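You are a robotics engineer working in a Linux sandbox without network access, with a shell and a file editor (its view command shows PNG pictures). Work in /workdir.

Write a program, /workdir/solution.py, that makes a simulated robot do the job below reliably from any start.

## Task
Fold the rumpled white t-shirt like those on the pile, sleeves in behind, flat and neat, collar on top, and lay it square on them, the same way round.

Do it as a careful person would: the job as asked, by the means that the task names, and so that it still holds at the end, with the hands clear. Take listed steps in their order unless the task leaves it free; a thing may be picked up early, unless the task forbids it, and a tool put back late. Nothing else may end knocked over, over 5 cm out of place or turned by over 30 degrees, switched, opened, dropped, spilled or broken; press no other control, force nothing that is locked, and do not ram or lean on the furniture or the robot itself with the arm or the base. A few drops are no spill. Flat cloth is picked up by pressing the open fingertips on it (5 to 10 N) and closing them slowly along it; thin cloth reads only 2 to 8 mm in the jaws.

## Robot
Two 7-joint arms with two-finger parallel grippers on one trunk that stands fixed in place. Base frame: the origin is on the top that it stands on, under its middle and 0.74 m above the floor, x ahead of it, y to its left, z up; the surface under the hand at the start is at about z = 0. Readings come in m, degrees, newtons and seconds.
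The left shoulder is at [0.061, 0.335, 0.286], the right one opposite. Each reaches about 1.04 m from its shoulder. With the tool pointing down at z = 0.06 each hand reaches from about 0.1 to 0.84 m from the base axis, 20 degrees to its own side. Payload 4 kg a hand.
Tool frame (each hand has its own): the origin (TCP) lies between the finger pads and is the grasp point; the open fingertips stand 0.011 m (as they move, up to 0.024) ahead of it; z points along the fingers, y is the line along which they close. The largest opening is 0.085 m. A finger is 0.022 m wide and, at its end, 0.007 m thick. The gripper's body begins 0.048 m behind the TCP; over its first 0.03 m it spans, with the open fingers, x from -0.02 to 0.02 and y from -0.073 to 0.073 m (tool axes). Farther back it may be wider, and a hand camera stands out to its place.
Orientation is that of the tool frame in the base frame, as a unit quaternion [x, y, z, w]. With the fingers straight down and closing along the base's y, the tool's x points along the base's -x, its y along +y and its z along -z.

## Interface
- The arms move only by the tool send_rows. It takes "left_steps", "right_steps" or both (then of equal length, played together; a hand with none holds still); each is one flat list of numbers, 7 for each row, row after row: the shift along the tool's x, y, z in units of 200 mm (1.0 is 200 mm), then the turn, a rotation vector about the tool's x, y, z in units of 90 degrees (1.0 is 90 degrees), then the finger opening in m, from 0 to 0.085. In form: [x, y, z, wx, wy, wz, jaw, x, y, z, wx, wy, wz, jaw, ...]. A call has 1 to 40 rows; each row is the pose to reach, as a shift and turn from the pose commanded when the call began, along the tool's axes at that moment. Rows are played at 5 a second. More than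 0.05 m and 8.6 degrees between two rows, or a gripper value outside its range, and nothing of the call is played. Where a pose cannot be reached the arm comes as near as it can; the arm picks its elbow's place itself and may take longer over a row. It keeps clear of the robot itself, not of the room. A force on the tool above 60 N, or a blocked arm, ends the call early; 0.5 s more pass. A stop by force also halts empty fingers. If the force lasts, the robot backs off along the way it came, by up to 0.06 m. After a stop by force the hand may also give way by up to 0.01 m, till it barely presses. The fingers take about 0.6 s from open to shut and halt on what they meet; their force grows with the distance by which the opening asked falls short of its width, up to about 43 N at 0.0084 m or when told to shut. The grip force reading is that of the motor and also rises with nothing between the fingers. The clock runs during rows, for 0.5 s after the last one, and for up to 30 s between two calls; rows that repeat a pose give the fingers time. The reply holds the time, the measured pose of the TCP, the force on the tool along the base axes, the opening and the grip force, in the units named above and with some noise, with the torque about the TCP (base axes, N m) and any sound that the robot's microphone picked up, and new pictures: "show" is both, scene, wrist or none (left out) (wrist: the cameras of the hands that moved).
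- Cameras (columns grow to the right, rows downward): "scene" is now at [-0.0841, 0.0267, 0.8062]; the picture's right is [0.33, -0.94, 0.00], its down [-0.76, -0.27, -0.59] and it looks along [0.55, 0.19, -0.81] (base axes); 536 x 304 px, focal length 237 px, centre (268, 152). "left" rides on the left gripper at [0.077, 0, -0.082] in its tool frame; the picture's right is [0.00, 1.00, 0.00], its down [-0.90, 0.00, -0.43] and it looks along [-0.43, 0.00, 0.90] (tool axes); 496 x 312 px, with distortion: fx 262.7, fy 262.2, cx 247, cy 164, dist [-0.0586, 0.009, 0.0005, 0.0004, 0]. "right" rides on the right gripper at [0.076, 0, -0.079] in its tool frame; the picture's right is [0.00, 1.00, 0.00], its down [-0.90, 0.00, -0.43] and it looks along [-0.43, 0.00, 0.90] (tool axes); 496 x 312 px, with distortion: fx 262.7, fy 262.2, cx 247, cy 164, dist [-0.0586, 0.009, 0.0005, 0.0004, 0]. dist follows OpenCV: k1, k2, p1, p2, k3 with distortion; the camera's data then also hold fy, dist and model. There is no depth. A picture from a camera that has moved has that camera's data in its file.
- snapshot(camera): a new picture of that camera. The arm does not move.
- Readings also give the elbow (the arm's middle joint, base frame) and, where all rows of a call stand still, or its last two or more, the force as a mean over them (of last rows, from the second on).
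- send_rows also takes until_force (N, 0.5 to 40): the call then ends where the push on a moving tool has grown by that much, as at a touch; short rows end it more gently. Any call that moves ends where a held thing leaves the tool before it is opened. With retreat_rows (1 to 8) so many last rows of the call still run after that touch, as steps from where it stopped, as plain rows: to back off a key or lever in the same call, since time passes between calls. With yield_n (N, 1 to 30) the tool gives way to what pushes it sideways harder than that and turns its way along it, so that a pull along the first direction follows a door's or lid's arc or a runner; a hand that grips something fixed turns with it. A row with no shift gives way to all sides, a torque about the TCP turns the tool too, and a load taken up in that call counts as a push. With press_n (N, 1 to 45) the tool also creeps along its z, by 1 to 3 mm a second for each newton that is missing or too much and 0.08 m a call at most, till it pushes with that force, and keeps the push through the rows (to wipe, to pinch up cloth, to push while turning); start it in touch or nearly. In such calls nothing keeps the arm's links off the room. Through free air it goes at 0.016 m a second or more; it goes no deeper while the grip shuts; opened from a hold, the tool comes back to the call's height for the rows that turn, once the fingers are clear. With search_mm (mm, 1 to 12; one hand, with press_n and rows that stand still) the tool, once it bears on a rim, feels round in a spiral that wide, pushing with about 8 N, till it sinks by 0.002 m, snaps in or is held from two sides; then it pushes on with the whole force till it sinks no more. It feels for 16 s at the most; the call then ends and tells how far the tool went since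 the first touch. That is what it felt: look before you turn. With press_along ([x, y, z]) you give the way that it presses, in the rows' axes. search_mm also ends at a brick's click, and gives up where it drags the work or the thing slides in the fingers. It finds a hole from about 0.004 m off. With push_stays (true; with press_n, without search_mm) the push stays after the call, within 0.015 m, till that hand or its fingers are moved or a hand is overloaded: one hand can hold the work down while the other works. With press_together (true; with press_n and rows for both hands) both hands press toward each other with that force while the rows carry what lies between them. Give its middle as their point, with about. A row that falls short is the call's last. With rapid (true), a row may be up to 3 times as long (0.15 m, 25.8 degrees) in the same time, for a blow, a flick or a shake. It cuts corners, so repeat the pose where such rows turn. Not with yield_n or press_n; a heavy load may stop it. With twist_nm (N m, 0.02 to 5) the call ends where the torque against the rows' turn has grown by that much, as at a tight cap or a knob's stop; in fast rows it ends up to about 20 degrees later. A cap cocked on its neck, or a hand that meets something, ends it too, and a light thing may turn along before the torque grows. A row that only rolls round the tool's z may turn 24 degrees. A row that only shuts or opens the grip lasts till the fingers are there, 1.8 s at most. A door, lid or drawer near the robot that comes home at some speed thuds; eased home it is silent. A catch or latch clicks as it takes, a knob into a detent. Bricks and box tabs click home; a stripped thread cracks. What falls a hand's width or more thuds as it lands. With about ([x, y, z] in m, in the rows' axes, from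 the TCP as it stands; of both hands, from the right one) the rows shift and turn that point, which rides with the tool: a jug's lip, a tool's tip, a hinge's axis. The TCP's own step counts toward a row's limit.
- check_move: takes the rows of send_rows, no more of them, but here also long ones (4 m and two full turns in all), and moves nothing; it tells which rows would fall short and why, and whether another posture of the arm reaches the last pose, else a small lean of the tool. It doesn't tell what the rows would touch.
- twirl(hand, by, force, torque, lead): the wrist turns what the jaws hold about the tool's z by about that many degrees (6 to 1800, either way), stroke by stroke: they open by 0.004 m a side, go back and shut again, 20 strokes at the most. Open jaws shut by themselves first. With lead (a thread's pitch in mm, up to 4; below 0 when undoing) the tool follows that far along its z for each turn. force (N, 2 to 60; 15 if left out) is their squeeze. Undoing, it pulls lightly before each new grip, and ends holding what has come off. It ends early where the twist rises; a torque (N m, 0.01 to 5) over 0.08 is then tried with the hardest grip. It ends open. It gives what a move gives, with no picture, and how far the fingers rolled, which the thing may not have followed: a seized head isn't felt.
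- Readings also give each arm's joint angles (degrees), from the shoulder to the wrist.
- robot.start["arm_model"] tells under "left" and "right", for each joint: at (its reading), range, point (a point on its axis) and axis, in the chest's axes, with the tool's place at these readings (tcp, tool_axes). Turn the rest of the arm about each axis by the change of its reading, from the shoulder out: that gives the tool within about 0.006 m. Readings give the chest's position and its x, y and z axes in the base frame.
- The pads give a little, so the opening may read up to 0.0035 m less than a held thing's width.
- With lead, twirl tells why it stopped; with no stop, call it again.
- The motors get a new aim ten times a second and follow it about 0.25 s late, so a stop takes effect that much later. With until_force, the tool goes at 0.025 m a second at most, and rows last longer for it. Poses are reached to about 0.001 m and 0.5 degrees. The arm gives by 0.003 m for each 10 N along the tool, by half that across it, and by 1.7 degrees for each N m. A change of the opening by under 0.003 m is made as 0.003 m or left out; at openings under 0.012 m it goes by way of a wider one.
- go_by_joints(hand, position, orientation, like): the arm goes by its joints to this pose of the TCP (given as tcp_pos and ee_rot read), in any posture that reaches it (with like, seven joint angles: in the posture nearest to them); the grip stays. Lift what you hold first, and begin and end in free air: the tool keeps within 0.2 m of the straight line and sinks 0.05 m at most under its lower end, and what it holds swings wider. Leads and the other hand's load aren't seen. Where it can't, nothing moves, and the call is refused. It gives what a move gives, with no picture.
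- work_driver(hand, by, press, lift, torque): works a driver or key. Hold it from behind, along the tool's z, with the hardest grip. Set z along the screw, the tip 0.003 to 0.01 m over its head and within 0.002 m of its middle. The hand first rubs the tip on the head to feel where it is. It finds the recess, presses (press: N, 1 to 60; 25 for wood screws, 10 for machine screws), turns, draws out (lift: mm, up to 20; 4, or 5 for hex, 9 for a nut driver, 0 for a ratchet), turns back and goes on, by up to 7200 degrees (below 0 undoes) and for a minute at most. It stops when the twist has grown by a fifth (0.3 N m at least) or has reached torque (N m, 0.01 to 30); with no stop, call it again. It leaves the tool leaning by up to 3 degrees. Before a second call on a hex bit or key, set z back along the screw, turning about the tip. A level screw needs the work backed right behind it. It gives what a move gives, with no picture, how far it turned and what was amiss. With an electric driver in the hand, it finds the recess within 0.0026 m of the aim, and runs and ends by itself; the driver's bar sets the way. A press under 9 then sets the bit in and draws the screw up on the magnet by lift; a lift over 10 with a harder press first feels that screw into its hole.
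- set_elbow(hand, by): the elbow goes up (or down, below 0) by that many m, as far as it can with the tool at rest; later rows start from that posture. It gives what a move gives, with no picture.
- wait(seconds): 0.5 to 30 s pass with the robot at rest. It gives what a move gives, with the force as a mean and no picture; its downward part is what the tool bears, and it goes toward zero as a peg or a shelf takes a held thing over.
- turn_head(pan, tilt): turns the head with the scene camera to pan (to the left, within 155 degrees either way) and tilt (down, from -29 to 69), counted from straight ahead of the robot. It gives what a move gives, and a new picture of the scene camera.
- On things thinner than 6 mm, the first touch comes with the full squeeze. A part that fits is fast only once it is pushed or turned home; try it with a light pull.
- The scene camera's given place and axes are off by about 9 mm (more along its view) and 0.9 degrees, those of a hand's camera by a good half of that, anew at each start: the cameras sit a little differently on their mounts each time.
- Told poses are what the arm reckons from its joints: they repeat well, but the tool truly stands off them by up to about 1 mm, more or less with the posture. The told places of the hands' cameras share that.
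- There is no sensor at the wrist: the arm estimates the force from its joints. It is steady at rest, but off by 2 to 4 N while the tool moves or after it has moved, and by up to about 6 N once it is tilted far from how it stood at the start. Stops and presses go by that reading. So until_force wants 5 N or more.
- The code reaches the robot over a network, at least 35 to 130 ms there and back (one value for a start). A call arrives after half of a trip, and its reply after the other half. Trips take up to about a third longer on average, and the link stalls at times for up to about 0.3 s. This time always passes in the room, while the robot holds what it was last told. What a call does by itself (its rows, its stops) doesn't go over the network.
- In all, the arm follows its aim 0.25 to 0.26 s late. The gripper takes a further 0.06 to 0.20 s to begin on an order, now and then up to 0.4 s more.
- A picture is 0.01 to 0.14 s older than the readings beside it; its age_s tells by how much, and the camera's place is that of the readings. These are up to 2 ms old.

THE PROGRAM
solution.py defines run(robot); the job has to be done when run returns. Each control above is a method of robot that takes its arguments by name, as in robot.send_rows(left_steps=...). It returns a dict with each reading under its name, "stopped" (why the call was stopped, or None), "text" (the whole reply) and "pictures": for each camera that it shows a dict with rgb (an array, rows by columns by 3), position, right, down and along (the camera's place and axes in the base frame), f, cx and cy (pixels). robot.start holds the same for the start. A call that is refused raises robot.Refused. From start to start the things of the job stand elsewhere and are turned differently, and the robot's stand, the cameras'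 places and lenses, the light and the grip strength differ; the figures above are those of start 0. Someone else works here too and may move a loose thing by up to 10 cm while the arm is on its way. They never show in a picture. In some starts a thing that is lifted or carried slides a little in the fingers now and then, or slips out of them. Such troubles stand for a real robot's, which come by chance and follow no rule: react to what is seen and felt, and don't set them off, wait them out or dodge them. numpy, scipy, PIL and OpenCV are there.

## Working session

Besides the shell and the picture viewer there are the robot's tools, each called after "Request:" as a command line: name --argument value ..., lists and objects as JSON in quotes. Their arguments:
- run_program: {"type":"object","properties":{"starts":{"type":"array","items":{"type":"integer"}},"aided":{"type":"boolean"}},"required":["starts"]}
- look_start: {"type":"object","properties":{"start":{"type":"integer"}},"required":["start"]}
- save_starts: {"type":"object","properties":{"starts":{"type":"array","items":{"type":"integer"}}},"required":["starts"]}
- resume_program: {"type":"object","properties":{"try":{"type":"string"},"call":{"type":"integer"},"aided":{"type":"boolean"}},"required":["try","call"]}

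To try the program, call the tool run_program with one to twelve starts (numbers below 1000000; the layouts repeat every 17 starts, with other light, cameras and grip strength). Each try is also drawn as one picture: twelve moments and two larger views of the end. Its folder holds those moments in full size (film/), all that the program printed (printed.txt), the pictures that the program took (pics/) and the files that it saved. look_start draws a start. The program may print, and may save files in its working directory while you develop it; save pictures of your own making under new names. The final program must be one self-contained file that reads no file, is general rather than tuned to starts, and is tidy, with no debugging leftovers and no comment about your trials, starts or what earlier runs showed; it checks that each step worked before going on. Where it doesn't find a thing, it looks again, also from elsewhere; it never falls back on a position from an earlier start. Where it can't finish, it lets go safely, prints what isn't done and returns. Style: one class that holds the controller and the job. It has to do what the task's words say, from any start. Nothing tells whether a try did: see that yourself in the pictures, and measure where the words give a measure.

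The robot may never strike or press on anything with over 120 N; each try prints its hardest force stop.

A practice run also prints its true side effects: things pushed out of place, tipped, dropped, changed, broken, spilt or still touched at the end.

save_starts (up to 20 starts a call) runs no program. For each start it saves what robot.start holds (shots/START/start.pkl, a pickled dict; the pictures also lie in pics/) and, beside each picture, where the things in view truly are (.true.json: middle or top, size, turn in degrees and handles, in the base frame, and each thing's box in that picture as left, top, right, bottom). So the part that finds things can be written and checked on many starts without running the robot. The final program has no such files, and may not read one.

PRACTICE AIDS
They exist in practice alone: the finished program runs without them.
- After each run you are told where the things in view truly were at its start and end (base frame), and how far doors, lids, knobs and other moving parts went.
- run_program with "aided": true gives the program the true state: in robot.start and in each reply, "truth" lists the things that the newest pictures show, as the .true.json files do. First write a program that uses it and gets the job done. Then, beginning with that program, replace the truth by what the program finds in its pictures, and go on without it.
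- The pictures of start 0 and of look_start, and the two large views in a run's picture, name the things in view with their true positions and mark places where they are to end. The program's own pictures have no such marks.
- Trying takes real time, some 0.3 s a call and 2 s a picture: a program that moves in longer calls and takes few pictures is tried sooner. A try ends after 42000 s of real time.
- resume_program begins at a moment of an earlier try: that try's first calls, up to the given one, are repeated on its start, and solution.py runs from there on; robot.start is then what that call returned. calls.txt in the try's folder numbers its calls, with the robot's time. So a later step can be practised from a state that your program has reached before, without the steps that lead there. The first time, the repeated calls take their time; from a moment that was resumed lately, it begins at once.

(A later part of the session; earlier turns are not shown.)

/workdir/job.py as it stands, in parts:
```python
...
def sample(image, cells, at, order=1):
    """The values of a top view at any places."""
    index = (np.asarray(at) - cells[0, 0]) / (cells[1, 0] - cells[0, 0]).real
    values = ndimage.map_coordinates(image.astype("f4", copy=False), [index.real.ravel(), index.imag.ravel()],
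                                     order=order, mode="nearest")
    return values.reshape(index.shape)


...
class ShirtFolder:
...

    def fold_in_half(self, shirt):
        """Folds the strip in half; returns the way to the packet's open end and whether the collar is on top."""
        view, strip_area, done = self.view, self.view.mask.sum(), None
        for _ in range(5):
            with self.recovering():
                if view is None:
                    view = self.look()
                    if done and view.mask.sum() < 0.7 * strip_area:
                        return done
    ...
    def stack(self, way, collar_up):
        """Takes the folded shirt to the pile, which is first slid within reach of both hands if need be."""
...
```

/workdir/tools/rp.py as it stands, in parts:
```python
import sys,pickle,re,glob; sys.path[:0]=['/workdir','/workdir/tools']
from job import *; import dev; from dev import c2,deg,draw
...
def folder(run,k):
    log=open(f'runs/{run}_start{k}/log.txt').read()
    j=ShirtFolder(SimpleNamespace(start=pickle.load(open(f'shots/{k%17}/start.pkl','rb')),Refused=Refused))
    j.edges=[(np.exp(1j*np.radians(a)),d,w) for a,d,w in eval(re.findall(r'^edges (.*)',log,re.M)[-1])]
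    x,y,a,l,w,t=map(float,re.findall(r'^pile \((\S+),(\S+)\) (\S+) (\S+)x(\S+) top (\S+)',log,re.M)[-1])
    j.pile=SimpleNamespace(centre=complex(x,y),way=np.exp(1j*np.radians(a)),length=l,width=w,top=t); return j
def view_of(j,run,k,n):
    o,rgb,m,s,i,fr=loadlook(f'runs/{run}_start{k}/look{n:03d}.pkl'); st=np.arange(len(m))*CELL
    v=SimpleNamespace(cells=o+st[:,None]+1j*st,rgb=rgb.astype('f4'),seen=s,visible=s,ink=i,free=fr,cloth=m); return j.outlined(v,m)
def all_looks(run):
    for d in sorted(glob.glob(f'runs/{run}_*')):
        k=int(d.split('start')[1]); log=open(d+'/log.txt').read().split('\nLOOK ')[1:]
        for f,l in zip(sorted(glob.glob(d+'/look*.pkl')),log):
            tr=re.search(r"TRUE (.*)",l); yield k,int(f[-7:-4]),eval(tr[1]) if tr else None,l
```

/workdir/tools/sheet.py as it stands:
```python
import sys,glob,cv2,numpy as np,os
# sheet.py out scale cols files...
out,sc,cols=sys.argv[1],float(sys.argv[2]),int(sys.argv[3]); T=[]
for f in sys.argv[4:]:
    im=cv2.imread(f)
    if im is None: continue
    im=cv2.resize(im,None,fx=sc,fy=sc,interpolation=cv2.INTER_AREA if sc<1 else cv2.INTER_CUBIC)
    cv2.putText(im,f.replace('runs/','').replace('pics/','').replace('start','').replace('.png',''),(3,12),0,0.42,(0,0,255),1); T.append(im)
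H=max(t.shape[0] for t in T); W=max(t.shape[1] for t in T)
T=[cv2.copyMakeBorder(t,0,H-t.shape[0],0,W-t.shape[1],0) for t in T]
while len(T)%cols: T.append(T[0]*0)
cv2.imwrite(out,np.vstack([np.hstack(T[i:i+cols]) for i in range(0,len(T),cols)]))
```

View /workdir/view/s.png

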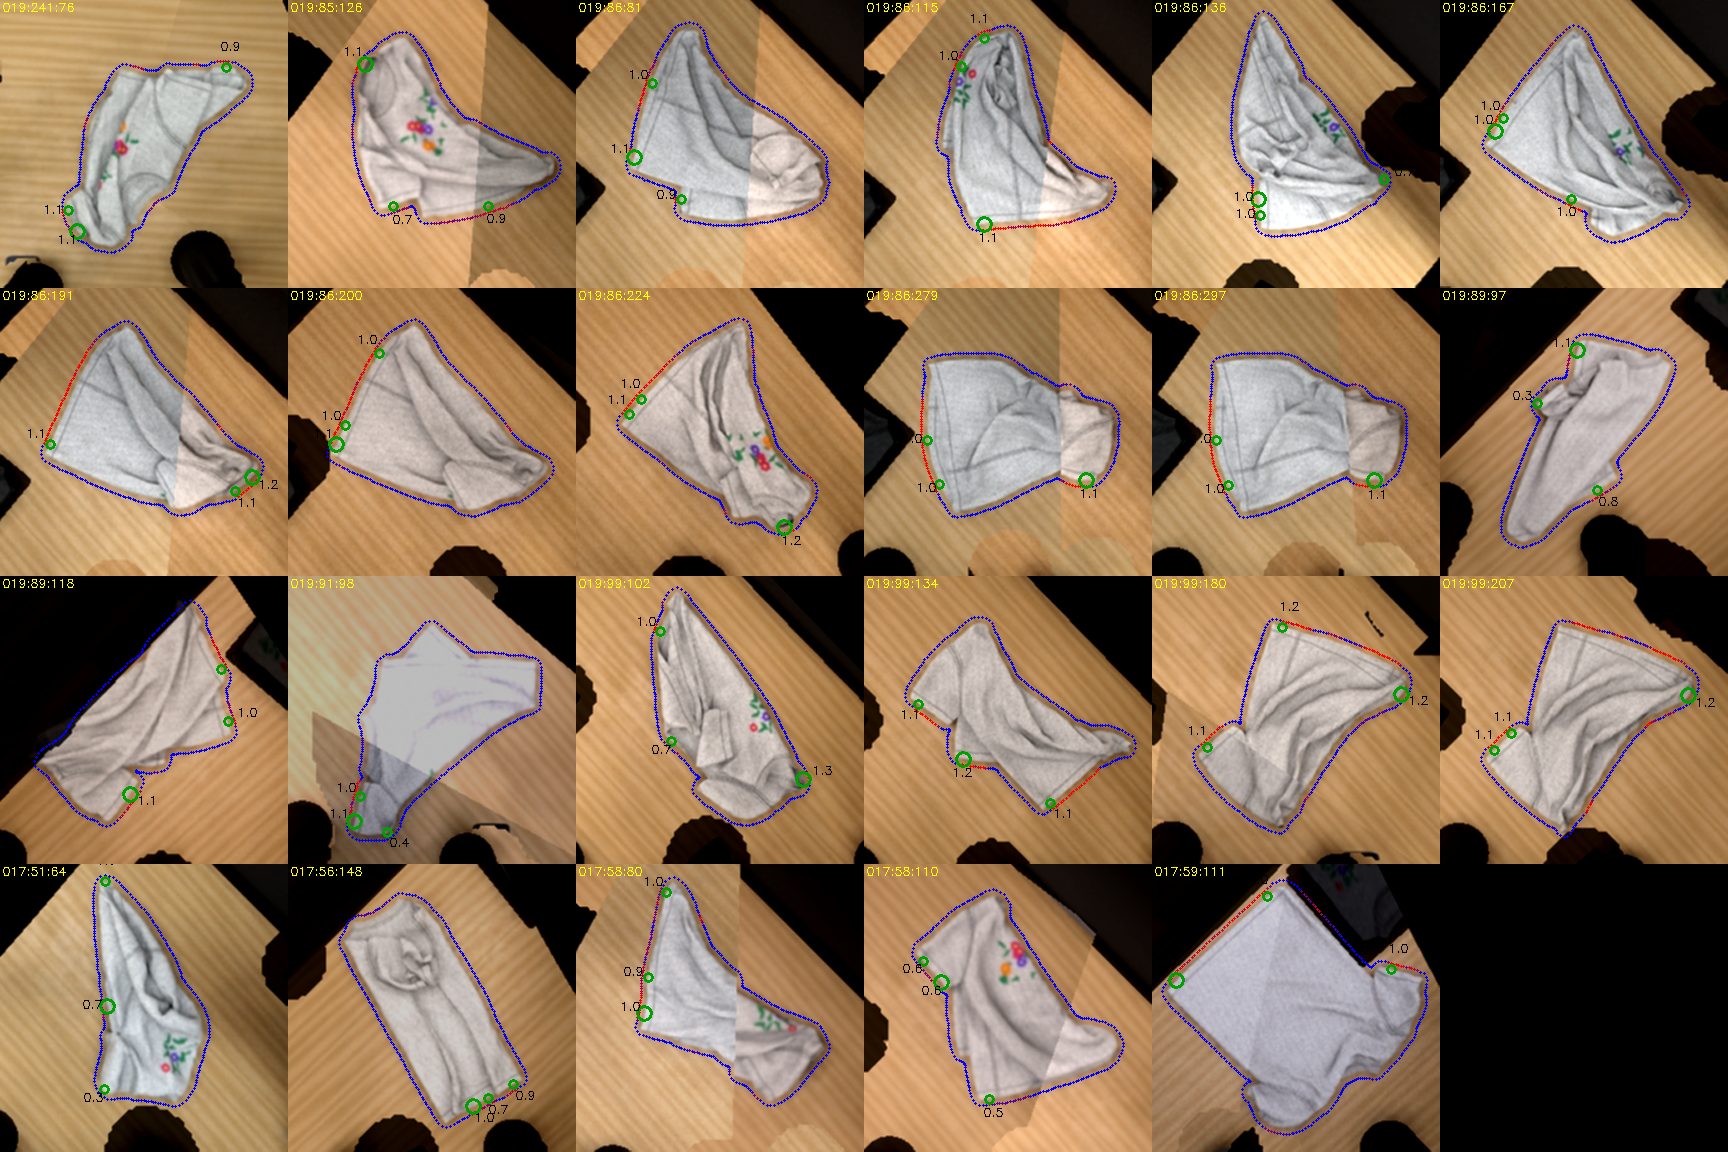

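```bash
cd /workdir; awk '/NOT SQUARE/{f=1} f' runs/019_start85/log.txt | grep -v "TRUE\|go_by\|shoot_from" | grep "SLID\|PUSH\|^box\|trying\|push_pile\|not\|CHECK" | cut -c1-230; grep "^pile \|^edges\|SLID" runs/019_start85/log.txt; for s in 241 90 91 92 94 97; do echo $s; awk '/NOT SQUARE/{f=1} f' runs/019_start$s/log.txt | grep "SLID\|PUSH\|^box\|trying\|not" | cut -c1-200; done
```

```text
NOT SQUARE the shirt does not lie square on the pile
SLIDE (0.504,0.385) -> (0.502,0.671) loaded True
box ['pile_has_moved', 'slide_pile'] (0.497,0.372) -36 0.217x0.237 z 0.048 fill 0.83 [([0.506, 0.381, 0.031], -134.0), ([0.512, 0.381, 0.01], -136.0)]
PUSH ['left'] cost 1.6 [('(0.439,0.254)', 24), ('(0.506,0.415)', 23)]
[314] t=951.1 real=2 1 move<approach<push_pile<slide_pile
[316] t=952.8 real=11 4 move<push_pile<slide_pile<return_pile
[317] t=955.6 real=66 11 move<push_pile<slide_pile<return_pile
[318] t=957.4 real=34 5 move<push_pile<slide_pile<return_pile
box ['pile_has_moved', 'slide_pile'] (0.544,0.508) -30 0.218x0.235 z 0.048 fill 0.82 [([0.552, 0.517, 0.031], -129.0), ([0.562, 0.514, 0.01], -128.0)]
PUSH ['left'] cost 1.6 [('(0.502,0.382)', 23), ('(0.517,0.464)', 23)]
[322] t=971.5 real=3 1 move<approach<push_pile<slide_pile
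[324] t=973.0 real=8 4 move<push_pile<slide_pile<return_pile
[325] t=974.8 real=35 6 move<push_pile<slide_pile<return_pile
[326] t=976.5 real=32 5 move<push_pile<slide_pile<return_pile
box ['pile_has_moved', 'slide_pile'] (0.549,0.554) -25 0.219x0.237 z 0.048 fill 0.82 [([0.558, 0.566, 0.031], -125.0), ([0.568, 0.563, 0.01], -123.0)]
PUSH ['left'] cost 1.6 [('(0.519,0.425)', 24), ('(0.524,0.517)', 23)]
[330] t=990.4 real=2 1 move<approach<push_pile<slide_pile
[332] t=991.9 real=9 4 move<push_pile<slide_pile<return_pile
[333] t=993.9 real=37 7 move<push_pile<slide_pile<return_pile
[334] t=995.6 real=30 5 move<push_pile<slide_pile<return_pile
box ['pile_has_moved', 'slide_pile'] (0.548,0.612) -22 0.219x0.237 z 0.048 fill 0.81 [([0.556, 0.624, 0.031], -121.0), ([0.564, 0.618, 0.01], -118.0)]
PUSH ['left'] cost 1.6 [('(0.473,0.502)', 23), ('(0.511,0.572)', 23)]
[338] t=1008.7 real=2 1 move<approach<push_pile<slide_pile
[340] t=1010.2 real=8 4 move<push_pile<slide_pile<return_pile
[341] t=1012.0 real=35 6 move<push_pile<slide_pile<return_pile
[342] t=1013.6 real=15 5 move<push_pile<slide_pile<return_pile
box ['pile_has_moved', 'slide_pile'] (0.573,0.651) -23 0.218x0.224 z 0.048 fill 0.82 [([0.58, 0.66, 0.031], -122.0), ([0.589, 0.654, 0.01], -119.0)]
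PUSH ['left'] cost 1.6 [('(0.446,0.727)', 24), ('(0.527,0.697)', 23)]
[346] t=1026.9 real=3 1 move<approach<push_pile<slide_pile
[348] t=1028.5 real=3 4 move<push_pile<slide_pile<return_pile
[349] t=1030.3 real=18 6 move<push_pile<slide_pile<return_pile
[350] t=1031.9 real=4 5 move<push_pile<slide_pile<return_pile
box ['pile_has_moved', 'slide_pile'] (0.625,0.622) -38 0.219x0.216 z 0.048 fill 0.84 [([0.631, 0.633, 0.031], -126.0), ([0.634, 0.631, 0.01], -124.0)]
SLID False (0.625,0.622) -38
not done: the pile could not be put back in its place
box ['pile_has_moved'] (0.626,0.622) -42 0.223x0.216 z 0.048 fill 0.83 [([0.631, 0.633, 0.031], -126.0), ([0.634, 0.631, 0.01], -124.0)]
edges [(46, 1.0, False), (136, 0.27, False), (-134, 0.74, True), (-44, 0.53, True)]
edges [(46, 1.0, False), (136, 0.27, False), (-134, 0.74, True), (-44, 0.536, True)]
edges [(46, 1.0, False), (136, 0.255, False), (-134, 0.74, True), (-44, 0.536, True)]
pile (0.499,0.675) -44 0.220x0.186 top 0.021
edges [(46, 1.0, False), (136, 0.255, False), (-134, 0.74, True), (-44, 0.546, True)]
edges [(46, 1.0, False), (136, 0.255, False), (-134, 0.74, True), (-44, 0.536, True)]
edges [(46, 1.0, False), (136, 0.255, False), (-134, 0.74, True), (-44, 0.544, True)]
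edges [(46, 1.0, False), (136, 0.255, False), (-134, 0.74, True), (-44, 0.537, True)]
edges [(46, 1.0, False), (136, 0.255, False), (-134, 0.74, True), (-44, 0.545, True)]
edges [(46, 1.0, False), (136, 0.255, False), (-134, 0.74, True), (-44, 0.537, True)]
edges [(46, 1.0, False), (136, 0.255, False), (-134, 0.74, True), (-44, 0.544, True)]
edges [(46, 1.0, False), (136, 0.255, False), (-134, 0.74, True), (-44, 0.538, True)]
edges [(46, 1.0, False), (136, 0.255, False), (-134, 0.74, True), (-44, 0.546, True)]
edges [(46, 1.0, False), (136, 0.255, False), (-134, 0.74, True), (-44, 0.538, True)]
edges [(46, 1.0, False), (136, 0.255, False), (-134, 0.74, True), (-44, 0.546, True)]
edges [(46, 1.0, False), (136, 0.255, False), (-134, 0.74, True), (-44, 0.538, True)]
edges [(46, 1.0, False), (136, 0.255, False), (-134, 0.74, True), (-44, 0.546, True)]
edges [(46, 1.0, False), (136, 0.255, False), (-134, 0.74, True), (-44, 0.538, True)]
edges [(46, 1.0, False), (136, 0.255, False), (-134, 0.74, True), (-44, 0.546, True)]
edges [(46, 1.0, False), (136, 0.255, False), (-134, 0.74, True), (-44, 0.538, True)]
edges [(46, 1.0, False), (136, 0.255, False), (-134, 0.74, True), (-44, 0.546, True)]
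edges [(46, 1.0, False), (136, 0.255, False), (-134, 0.74, True), (-44, 0.538, True)]
SLIDE (0.502,0.672) -> (0.507,0.389) loaded False
SLID True (0.504,0.385) -44
SLIDE (0.504,0.385) -> (0.502,0.671) loaded True
SLID False (0.625,0.622) -38
241
NOT SQUARE the shirt does not lie square on the pile
SLIDE (0.404,0.038) -> (0.243,0.233) loaded True
box ['pile_has_moved', 'slide_pile'] (0.412,0.056) -1 0.230x0.260 z 0.048 fill 0.80 [([0.419, 0.036, 0.031], -89.0), ([0.422, 0.039, 0.01], -92.0)]
PUSH ['left'] cost 1.6 [('(0.426,-0.094)', 23), ('(0.382,0.128)', 23)]
box ['pile_has_moved', 'slide_pile'] (0.362,0.246) 6 0.229x0.249 z 0.048 fill 0.82 [([0.371, 0.231, 0.031], -83.0)]
PUSH ['left'] cost 3.8 [('(0.512,0.239)', 24), ('(0.366,0.232)', 23)]
box ['pile_has_moved', 'slide_pile'] (0.231,0.250) 3 0.231x0.250 z 0.048 fill 0.83 [([0.24, 0.233, 0.031], -85.0), ([0.246, 0.239, 0.01], -86.0)]
SLID True (0.245,0.228) 3
box ['pile_has_moved'] (0.231,0.250) 3 0.231x0.250 z 0.048 fill 0.83 [([0.24, 0.233, 0.031], -85.0), ([0.246, 0.239, 0.01], -86.0)]
  REFUSED go_by_joints it found no way there; nothing moved [0.06 0.24 0.2 ] [90. 29. -0. 92. -0. 40.  0.]
trying again: the right hand cannot get there: it found no way there; nothing moved
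90
NOT SQUARE the shirt does not lie square on the pile
SLIDE (0.475,-0.462) -> (0.653,-0.372) loaded True
box ['pile_has_moved', 'slide_pile'] (0.482,-0.470) -145 0.249x0.211 z 0.048 fill 0.90 [([0.47, -0.461, 0.031], 127.0), ([0.467, -0.464, 0.01], 125.0)]
PUSH ['right'] cost 1.7 [('(0.351,-0.547)', 24), ('(0.547,-0.437)', 23)]
box ['pile_has_moved', 'slide_pile'] (0.659,-0.364) -142 0.250x0.209 z 0.048 fill 0.91 [([0.646, -0.357, 0.031], 129.0), ([0.643, -0.363, 0.01], 129.0)]
SLID True (0.659,-0.364) -142
box ['pile_has_moved'] (0.659,-0.364) -142 0.250x0.209 z 0.048 fill 0.90 [([0.646, -0.357, 0.031], 129.0), ([0.643, -0.363, 0.01], 129.0)]
91
NOT SQUARE the shirt does not lie square on the pile
SLIDE (0.508,0.361) -> (0.455,0.647) loaded True
box ['pile_has_moved', 'slide_pile'] (0.516,0.371) -46 0.246x0.200 z 0.049 fill 0.88 [([0.509, 0.359, 0.031], -135.0), ([0.514, 0.359, 0.01], -137.0)]
PUSH ['left'] cost 1.6 [('(0.442,0.259)', 24), ('(0.515,0.441)', 23)]
box ['pile_has_moved', 'slide_pile'] (0.583,0.537) -41 0.247x0.202 z 0.049 fill 0.87 [([0.576, 0.524, 0.031], -130.0), ([0.586, 0.524, 0.01], -130.0)]
PUSH ['left'] cost 4.9 [('(0.676,0.418)', 24), ('(0.605,0.513)', 23)]
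box ['pile_has_moved', 'slide_pile'] (0.537,0.626) -46 0.246x0.200 z 0.049 fill 0.88 [([0.529, 0.613, 0.031], -135.0), ([0.537, 0.609, 0.01], -135.0)]
PUSH ['left'] cost 1.6 [('(0.438,0.736)', 24), ('(0.488,0.680)', 23)]
box ['pile_has_moved', 'slide_pile'] (0.568,0.591) -46 0.246x0.201 z 0.049 fill 0.89 [([0.559, 0.578, 0.031], -135.0), ([0.567, 0.576, 0.01], -135.0)]
PUSH ['left'] cost 4.0 [('(0.672,0.485)', 24), ('(0.598,0.561)', 23)]
box ['pile_has_moved', 'slide_pile'] (0.510,0.656) -49 0.246x0.200 z 0.049 fill 0.88 [([0.501, 0.643, 0.031], -137.0), ([0.505, 0.64, 0.01], -137.0)]
PUSH ['left'] cost 1.6 [('(0.432,0.786)', 24), ('(0.475,0.667)', 23)]
box ['pile_has_moved', 'slide_pile'] (0.544,0.570) -40 0.246x0.201 z 0.049 fill 0.88 [([0.537, 0.557, 0.031], -128.0), ([0.548, 0.559, 0.01], -128.0)]
PUSH ['left'] cost 3.5 [('(0.660,0.477)', 23), ('(0.542,0.563)', 23)]
box ['pile_has_moved', 'slide_pile'] (0.454,0.658) -49 0.247x0.203 z 0.049 fill 0.88 [([0.444, 0.646, 0.031], -137.0), ([0.449, 0.644, 0.01], -136.0)]
SLID True (0.454,0.658) -49
box ['pile_has_moved'] (0.454,0.658) -49 0.246x0.200 z 0.049 fill 0.88 [([0.444, 0.646, 0.031], -137.0), ([0.449, 0.644, 0.01], -136.0)]
92
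NOT SQUARE the shirt does not lie square on the pile
SLIDE (0.526,0.459) -> (0.465,0.742) loaded True
box ['pile_has_moved', 'slide_pile'] (0.527,0.466) -43 0.215x0.228 z 0.048 fill 0.84 [([0.528, 0.457, 0.031], -132.0), ([0.537, 0.456, 0.01], -134.0)]
PUSH ['left'] cost 1.6 [('(0.456,0.349)', 24), ('(0.510,0.503)', 23)]
box ['pile_has_moved', 'slide_pile'] (0.566,0.593) -37 0.216x0.228 z 0.048 fill 0.84 [([0.57, 0.585, 0.031], -128.0), ([0.582, 0.586, 0.01], -128.0)]
PUSH ['left'] cost 6.7 [('(0.670,0.480)', 24), ('(0.533,0.636)', 23)]
box ['pile_has_moved', 'slide_pile'] (0.453,0.742) -41 0.217x0.229 z 0.048 fill 0.84 [([0.455, 0.734, 0.031], -131.0), ([0.466, 0.733, 0.01], -131.0)]
SLID True (0.453,0.742) -41
box ['pile_has_moved'] (0.452,0.742) -40 0.217x0.229 z 0.048 fill 0.84 [([0.455, 0.734, 0.031], -131.0), ([0.466, 0.733, 0.01], -131.0)]
94
NOT SQUARE the shirt does not lie square on the pile
SLIDE (0.571,0.413) -> (0.586,0.559) loaded True
box ['pile_has_moved', 'slide_pile'] (0.583,0.420) -48 0.246x0.231 z 0.049 fill 0.85 [([0.574, 0.41, 0.031], -129.0), ([0.585, 0.411, 0.01], -132.0)]
PUSH ['left'] cost 2.6 [('(0.663,0.290)', 24), ('(0.613,0.398)', 23)]
box ['pile_has_moved', 'slide_pile'] (0.538,0.499) -41 0.247x0.230 z 0.049 fill 0.85 [([0.529, 0.488, 0.031], -123.0), ([0.542, 0.49, 0.01], -125.0)]
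PUSH ['left'] cost 1.8 [('(0.451,0.399)', 24), ('(0.522,0.477)', 23)]
box ['pile_has_moved', 'slide_pile'] (0.600,0.562) -45 0.247x0.226 z 0.049 fill 0.86 [([0.592, 0.552, 0.031], -126.0), ([0.603, 0.553, 0.01], -128.0)]
SLID True (0.600,0.562) -45
box ['pile_has_moved'] (0.601,0.562) -45 0.247x0.228 z 0.049 fill 0.85 [([0.592, 0.552, 0.031], -126.0), ([0.603, 0.553, 0.01], -128.0)]
97
NOT SQUARE the shirt does not lie square on the pile
SLIDE (0.626,-0.375) -> (0.650,-0.343) loaded True
box ['pile_has_moved', 'slide_pile'] (0.629,-0.374) -124 0.230x0.227 z 0.048 fill 0.82 [([0.626, -0.374, 0.031], 144.0), ([0.629, -0.386, 0.01], 142.0)]
PUSH ['right'] cost 1.6 [('(0.549,-0.500)', 24), ('(0.581,-0.444)', 23)]
box ['pile_has_moved', 'slide_pile'] (0.647,-0.334) -122 0.230x0.227 z 0.048 fill 0.82 [([0.643, -0.333, 0.031], 146.0), ([0.648, -0.345, 0.01], 144.0)]
SLID True (0.647,-0.334) -122
box ['pile_has_moved'] (0.647,-0.334) -123 0.230x0.227 z 0.048 fill 0.83 [([0.643, -0.333, 0.031], 146.0), ([0.648, -0.345, 0.01], 144.0)]
```

```bash
cd /workdir; cat > tools/strips.py <<'E'
import sys; sys.path[:0]=['/workdir/tools']
from rp import *
# strips.py run : flat, one side, strip, packet in the shirt's frame
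T=[]; rows={}
for k,n,tr,l in all_looks(sys.argv[1]):
    if len(sys.argv)>2 and str(k) not in sys.argv[2:]: continue
    r=rows.setdefault(k,dict(ims=[],fr=None,done=False))
    m=re.search(r'^flat .* \((\S+),(\S+)\) (\S+)$',l,re.M)
    if m and 'HANDLE fold_sides' in l: r['fr']=complex(float(m[1]),float(m[2])),np.exp(1j*np.radians(float(m[3]))); r['ims']=[]; r['done']=False
    elif not r['fr'] or r['done']: continue
    j=folder(sys.argv[1],k); v=view_of(j,sys.argv[1],k,n); o,w=r['fr']
    hw=0.26 if not r['ims'] else 0.14 if ('fold_in_half' in l or 'packet' in l) else 0.26
    loc=np.arange(0.46,-0.05,-0.0016)[:,None]+1j*np.arange(hw,-hw,-0.0016)
    g=np.median(v.rgb[v.mask].max(-1))
    im=np.stack([sample(v.rgb[...,c],v.cells,o+w*loc) for c in range(3)],-1); im=np.clip((im*(200/g)-60)*1.35,0,255).astype('u1')
    for y in(-0.092,0.092): im[::4,np.abs(loc[0].imag-y).argmin()]=(255,0,0)
    cv2.putText(im,f'{k}:{n}',(2,11),0,0.4,(255,255,0),1); r['ims'].append(im)
    if re.search('^packet',l,re.M): r['done']=True
R=[np.hstack(r['ims'][:1]+r['ims'][-2:]) for r in rows.values() if len(r['ims'])>2]
W=max(r.shape[1] for r in R); R=[cv2.copyMakeBorder(r,0,0,0,W-r.shape[1],0) for r in R]
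while len(R)%2: R.append(R[0]*0)
cv2.imwrite('view/s.png',np.vstack([np.hstack(R[i:i+2]) for i in range(0,len(R),2)])[...,::-1])
E
python tools/strips.py 019
```

```text
(no output)
```

View /workdir/view/s.png

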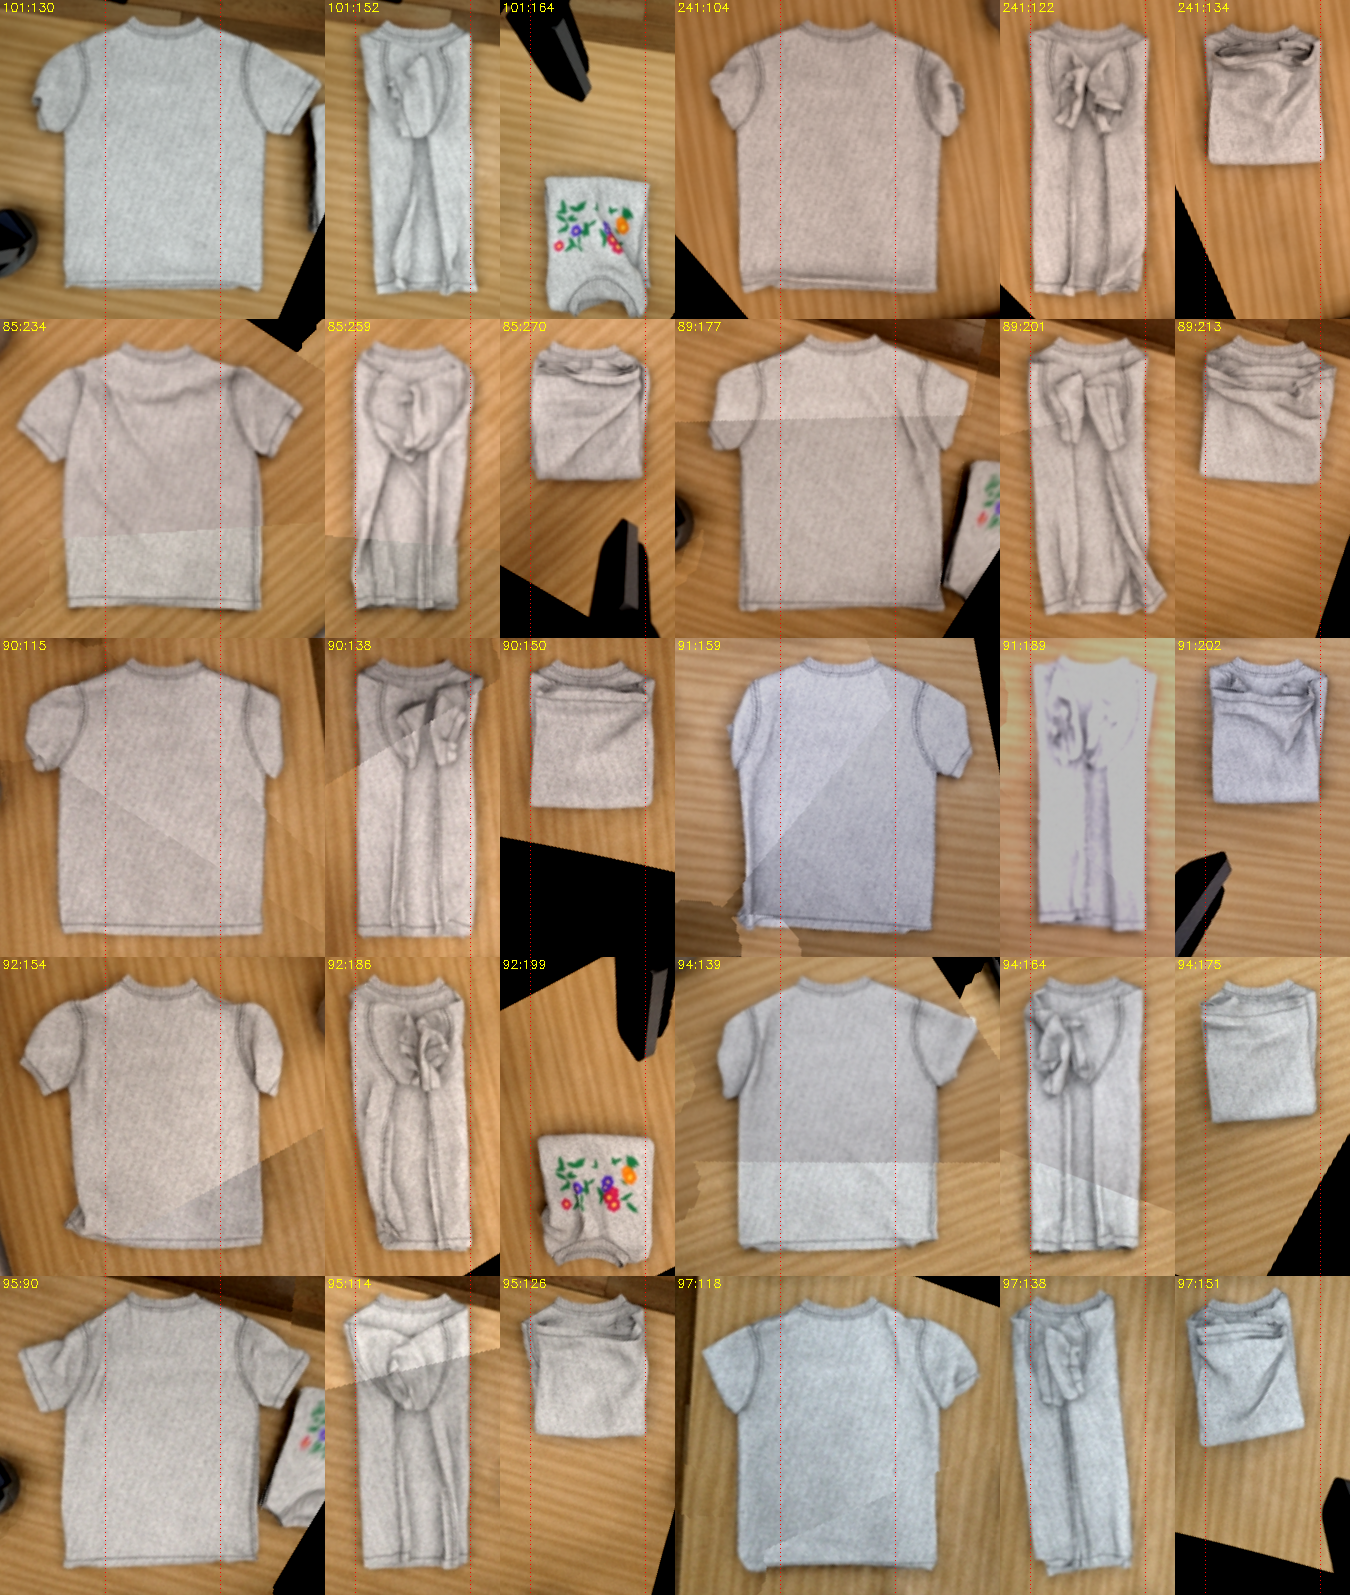

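```bash
cd /workdir; for s in 89 97 90 95; do echo == $s; awk '/HANDLE fold_sides/{f=1} /HANDLE carry/{f=0} f' runs/019_start$s/log.txt | grep -A2 "HANDLE\|go<pinch\|^sides" | grep -v "go_by\|^--\|0.12[3-6]\] F\|0.3\] F\|audit" | cut -c1-200; done; cat tools/mockall.sh; cat solution.py
```

```text
== 89
HANDLE fold_sides cost 5.2 total 6.6 {'left': ['(0.079,-0.166)', 21, '(0.153,-0.207)', 0, 10], 'right': ['(0.171,0.096)', 32, '(0.314,0.031)', 0, 0]}
     l [0.134, 0.049, 0.18] F[-1.4, 0.1, 0.9] w0.0853 g0.0 q[74, 8, -1, 124, 0, 47, -1]
[183] t=599.9 real=59 10 move<go<pinch<handle
     l [0.079, -0.165, 0.028] F[-1.7, -0.3, 5.6] w0.0037 g20.1 q[94, 40, 14, 118, 95, -14, -84]
     r [0.17, 0.098, 0.029] F[-0.1, 0.5, 8.5] w0.0028 g19.9 q[61, 62, -21, 70, 10, 81, -21]
sides 0.094 1.000 m0.92 4 (-0.005,-0.021) (0.193,-0.268)
HANDLE fold_sides cost 1.4 total 1.4 {'right': ['(0.298,-0.282)', 21, '(0.269,-0.268)', 0, 21], 'left': ['(0.495,-0.045)', 0, '(0.353,0.036)', 0, 0]}
[195] t=633.4 real=67 10 move<go<pinch<handle
     l [0.497, -0.047, 0.028] F[1.3, -0.5, 6.6] w0.0037 g19.7 q[41, 53, 1, 78, -2, 49, 76]
     r [0.298, -0.281, 0.028] F[1.6, -2.9, 7.3] w0.0037 g4.5 q[30, 37, 5, 130, 19, 31, 20]
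sides 0.094 0.090 m0.93 -1 (-0.002,0.005) (0.188,-0.268)
HANDLE fold_in_half cost 2.5 total 2.5 {'right': ['(0.270,-0.280)', 21, '(0.423,0.033)', 0, 0], 'left': ['(0.145,-0.212)', 10, '(0.295,0.096)', 0, 10]}
[206] t=664.9 real=47 10 move<go<pinch<handle
     l [0.144, -0.213, 0.029] F[-0.5, -1.5, 3.4] w0.0056 g2.8 q[82, 48, -6, 90, 21, 38, 104]
     r [0.269, -0.281, 0.028] F[-0.1, -2.8, 7.3] w0.0037 g4.0 q[-1, 36, -2, 133, -16, 31, -11]
== 97
HANDLE fold_sides cost 0.0 total 0.0 {'left': ['(0.288,0.067)', 0, '(0.227,-0.004)', 0, 0], 'right': ['(0.543,-0.087)', 0, '(0.445,-0.222)', 0, 0]}
[123] t=426.0 real=59 10 move<go<pinch<handle
     l [0.289, 0.067, 0.026] F[2.3, 1.9, 5.0] w0.0024 g43.9 q[50, 35, 1, 125, -1, 20, -7]
     r [0.545, -0.086, 0.028] F[1.2, 1.2, 5.2] w0.0024 g43.8 q[27, 49, 1, 86, -1, 44, -66]
sides 0.097 1.000 m0.93 0 (-0.002,-0.002) (0.178,-0.013)
HANDLE fold_sides cost 1.2 total 1.2 {'left': ['(0.110,-0.121)', 0, '(0.176,-0.045)', 0, 0], 'right': ['(0.289,-0.363)', 21, '(0.436,-0.211)', 0, 0]}
[134] t=454.9 real=46 10 move<go<pinch<handle
     l [0.11, -0.123, 0.026] F[-0.6, -0.6, 3.9] w0.0024 g43.9 q[83, 42, -1, 105, 1, 33, -44]
     r [0.289, -0.363, 0.028] F[-3.4, -0.9, 6.1] w0.0032 g13.5 q[-20, 37, -2, 129, -12, 34, -11]
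sides 0.097 0.069 m0.94 5 (0.006,-0.006) (0.179,-0.022)
HANDLE fold_in_half cost 2.9 total 5.7 {'right': ['(0.168,-0.065)', 0, '(0.450,-0.269)', 0, 9], 'left': ['(0.230,0.025)', 9, '(0.514,-0.180)', 0, 9]}
[144] t=490.0 real=53 10 move<go<pinch<handle
     l [0.23, 0.024, 0.029] F[-0.2, 2.1, 4.4] w0.002 g43.8 q[54, 33, 1, 132, -44, 12, -85]
     r [0.168, -0.065, 0.028] F[-1.0, 0.4, 8.5] w0.0027 g43.2 q[77, 32, 12, 136, -26, 14, -147]
== 90
HANDLE fold_sides cost 0.6 total 0.6 {'right': ['(0.309,-0.394)', 10, '(0.392,-0.334)', 0, 0], 'left': ['(0.096,-0.191)', 10, '(0.239,-0.071)', 0, 0]}
     r [0.265, -0.124, 0.18] F[0.2, -0.8, -1.8] w0.0304 g0.1 q[44, 8, 0, 124, 0, 47, 1]
[121] t=414.8 real=51 11 move<go<pinch<handle
     l [0.094, -0.193, 0.029] F[0.6, -1.4, 7.4] w0.0032 g33.2 q[74, 48, -25, 99, 43, 36, -71]
     r [0.31, -0.394, 0.028] F[-0.3, -0.6, 0.9] w0.0032 g6.5 q[-23, 33, -2, 134, -12, 22, -21]
sides 0.091 1.000 m0.90 1 (0.002,-0.005) (0.433,-0.324)
HANDLE fold_sides cost 0.0 total 0.0 {'right': ['(0.526,-0.241)', 0, '(0.462,-0.288)', 0, 0], 'left': ['(0.382,0.011)', 0, '(0.275,-0.051)', 0, 0]}
[132] t=442.5 real=47 10 move<go<pinch<handle
     l [0.383, 0.012, 0.028] F[2.6, 0.8, 6.5] w0.0032 g33.1 q[44, 42, -1, 105, 1, 33, 8]
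     r [0.527, -0.24, 0.026] F[2.6, 0.6, 1.7] w0.0023 g33.8 q[12, 44, 2, 101, -2, 36, -62]
sides 0.091 0.098 m0.93 0 (-0.007,0.002) (0.435,-0.331)
HANDLE fold_in_half cost 3.8 total 6.6 {'left': ['(0.482,-0.274)', 32, '(0.278,0.008)', 0, 32], 'right': ['(0.371,-0.355)', 0, '(0.166,-0.074)', 0, 0]}
[143] t=473.5 real=46 10 move<go<pinch<handle
     l [0.482, -0.274, 0.029] F[1.4, -2.1, 2.6] w0.0027 g34.2 q[42, 74, -1, 38, -33, 68, -85]
     r [0.372, -0.357, 0.028] F[2.1, -3.7, 4.9] w0.0027 g33.9 q[-3, 33, 3, 132, -6, 15, 27]
== 95
HANDLE fold_sides cost 4.7 total 6.1 {'left': ['(0.080,-0.162)', 21, '(0.150,-0.204)', 0, 10], 'right': ['(0.167,0.120)', 32, '(0.342,0.031)', 0, 10]}
     l [0.133, 0.049, 0.18] F[0.4, 0.1, 0.0] w0.0853 g0.1 q[71, 8, -5, 125, 1, 47, -1]
[96] t=312.9 real=75 10 move<go<pinch<handle
     l [0.078, -0.162, 0.028] F[-1.8, 0.6, 7.5] w0.0037 g10.4 q[99, 41, 21, 119, 93, -20, -82]
     r [0.167, 0.121, 0.028] F[-1.5, 0.6, 4.5] w0.0019 g28.8 q[62, 65, -24, 64, 12, 85, -23]
sides 0.089 1.000 m0.95 3 (-0.002,-0.012) (0.183,-0.260)
HANDLE fold_sides cost 1.6 total 1.6 {'right': ['(0.299,-0.284)', 21, '(0.252,-0.259)', 0, 21], 'left': ['(0.513,-0.079)', 0, '(0.325,0.033)', 0, 0]}
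[108] t=347.7 real=45 10 move<go<pinch<handle
     l [0.513, -0.079, 0.027] F[1.3, 0.2, 4.0] w0.0028 g7.1 q[42, 57, 0, 69, 0, 54, 75]
     r [0.299, -0.284, 0.028] F[-0.8, -1.7, 2.3] w0.0037 g12.3 q[30, 37, 5, 130, 18, 32, 20]
sides 0.089 0.090 m0.93 -2 (-0.002,0.008) (0.175,-0.258)
HANDLE fold_in_half cost 2.6 total 2.6 {'right': ['(0.242,-0.265)', 21, '(0.412,0.032)', 0, 0], 'left': ['(0.137,-0.202)', 10, '(0.307,0.093)', 0, 10]}
[119] t=379.1 real=62 10 move<go<pinch<handle
     l [0.138, -0.204, 0.029] F[1.1, 0.4, 4.4] w0.004 g28.7 q[87, 47, 1, 93, 14, 35, 113]
     r [0.24, -0.266, 0.031] F[-1.4, -3.2, 10.2] w0.0071 g6.6 q[-1, 35, -3, 138, -20, 27, -12]
#!/bin/bash
cd /workdir; export OMP_NUM_THREADS=1 OPENBLAS_NUM_THREADS=1
python3 -u tools/mock.py ${3:-7,4,1,2,3,5,6,0,8} "$1" "${2:-dict()}" > view/mockA.txt 2>&1 &
python3 -u tools/mock.py ${4:-10,16,11,12,13,14,15,9} "$1" "${2:-dict()}" > view/mockB.txt 2>&1; wait
cat view/mockA.txt view/mockB.txt | grep -v audit | sed "s/[(',]//g; s/)/,/g" | cut -c1-220 | uniq -c | sed 's/^ *1 //'
import sys,os
sys.path.insert(0,'/workdir')
def run(robot):
    import dev
    k=int(os.getcwd().split('start')[-1])
    dev.main(robot,real_budget=9000,SENSE_BIAS={85:8,90:8,94:8,97:8,99:8,241:8}.get(k,0),strict=False)
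```

```bash
cd /workdir; python tools/sheet.py view/s.png 1.6 4 $(for s in 89 95 97; do ls runs/019_start$s/v*_flat.png | tail -1; ls runs/019_start$s/v*_side.png; ls runs/019_start$s/v*_packet.png | head -1; done)
```

```text
(no output)
```

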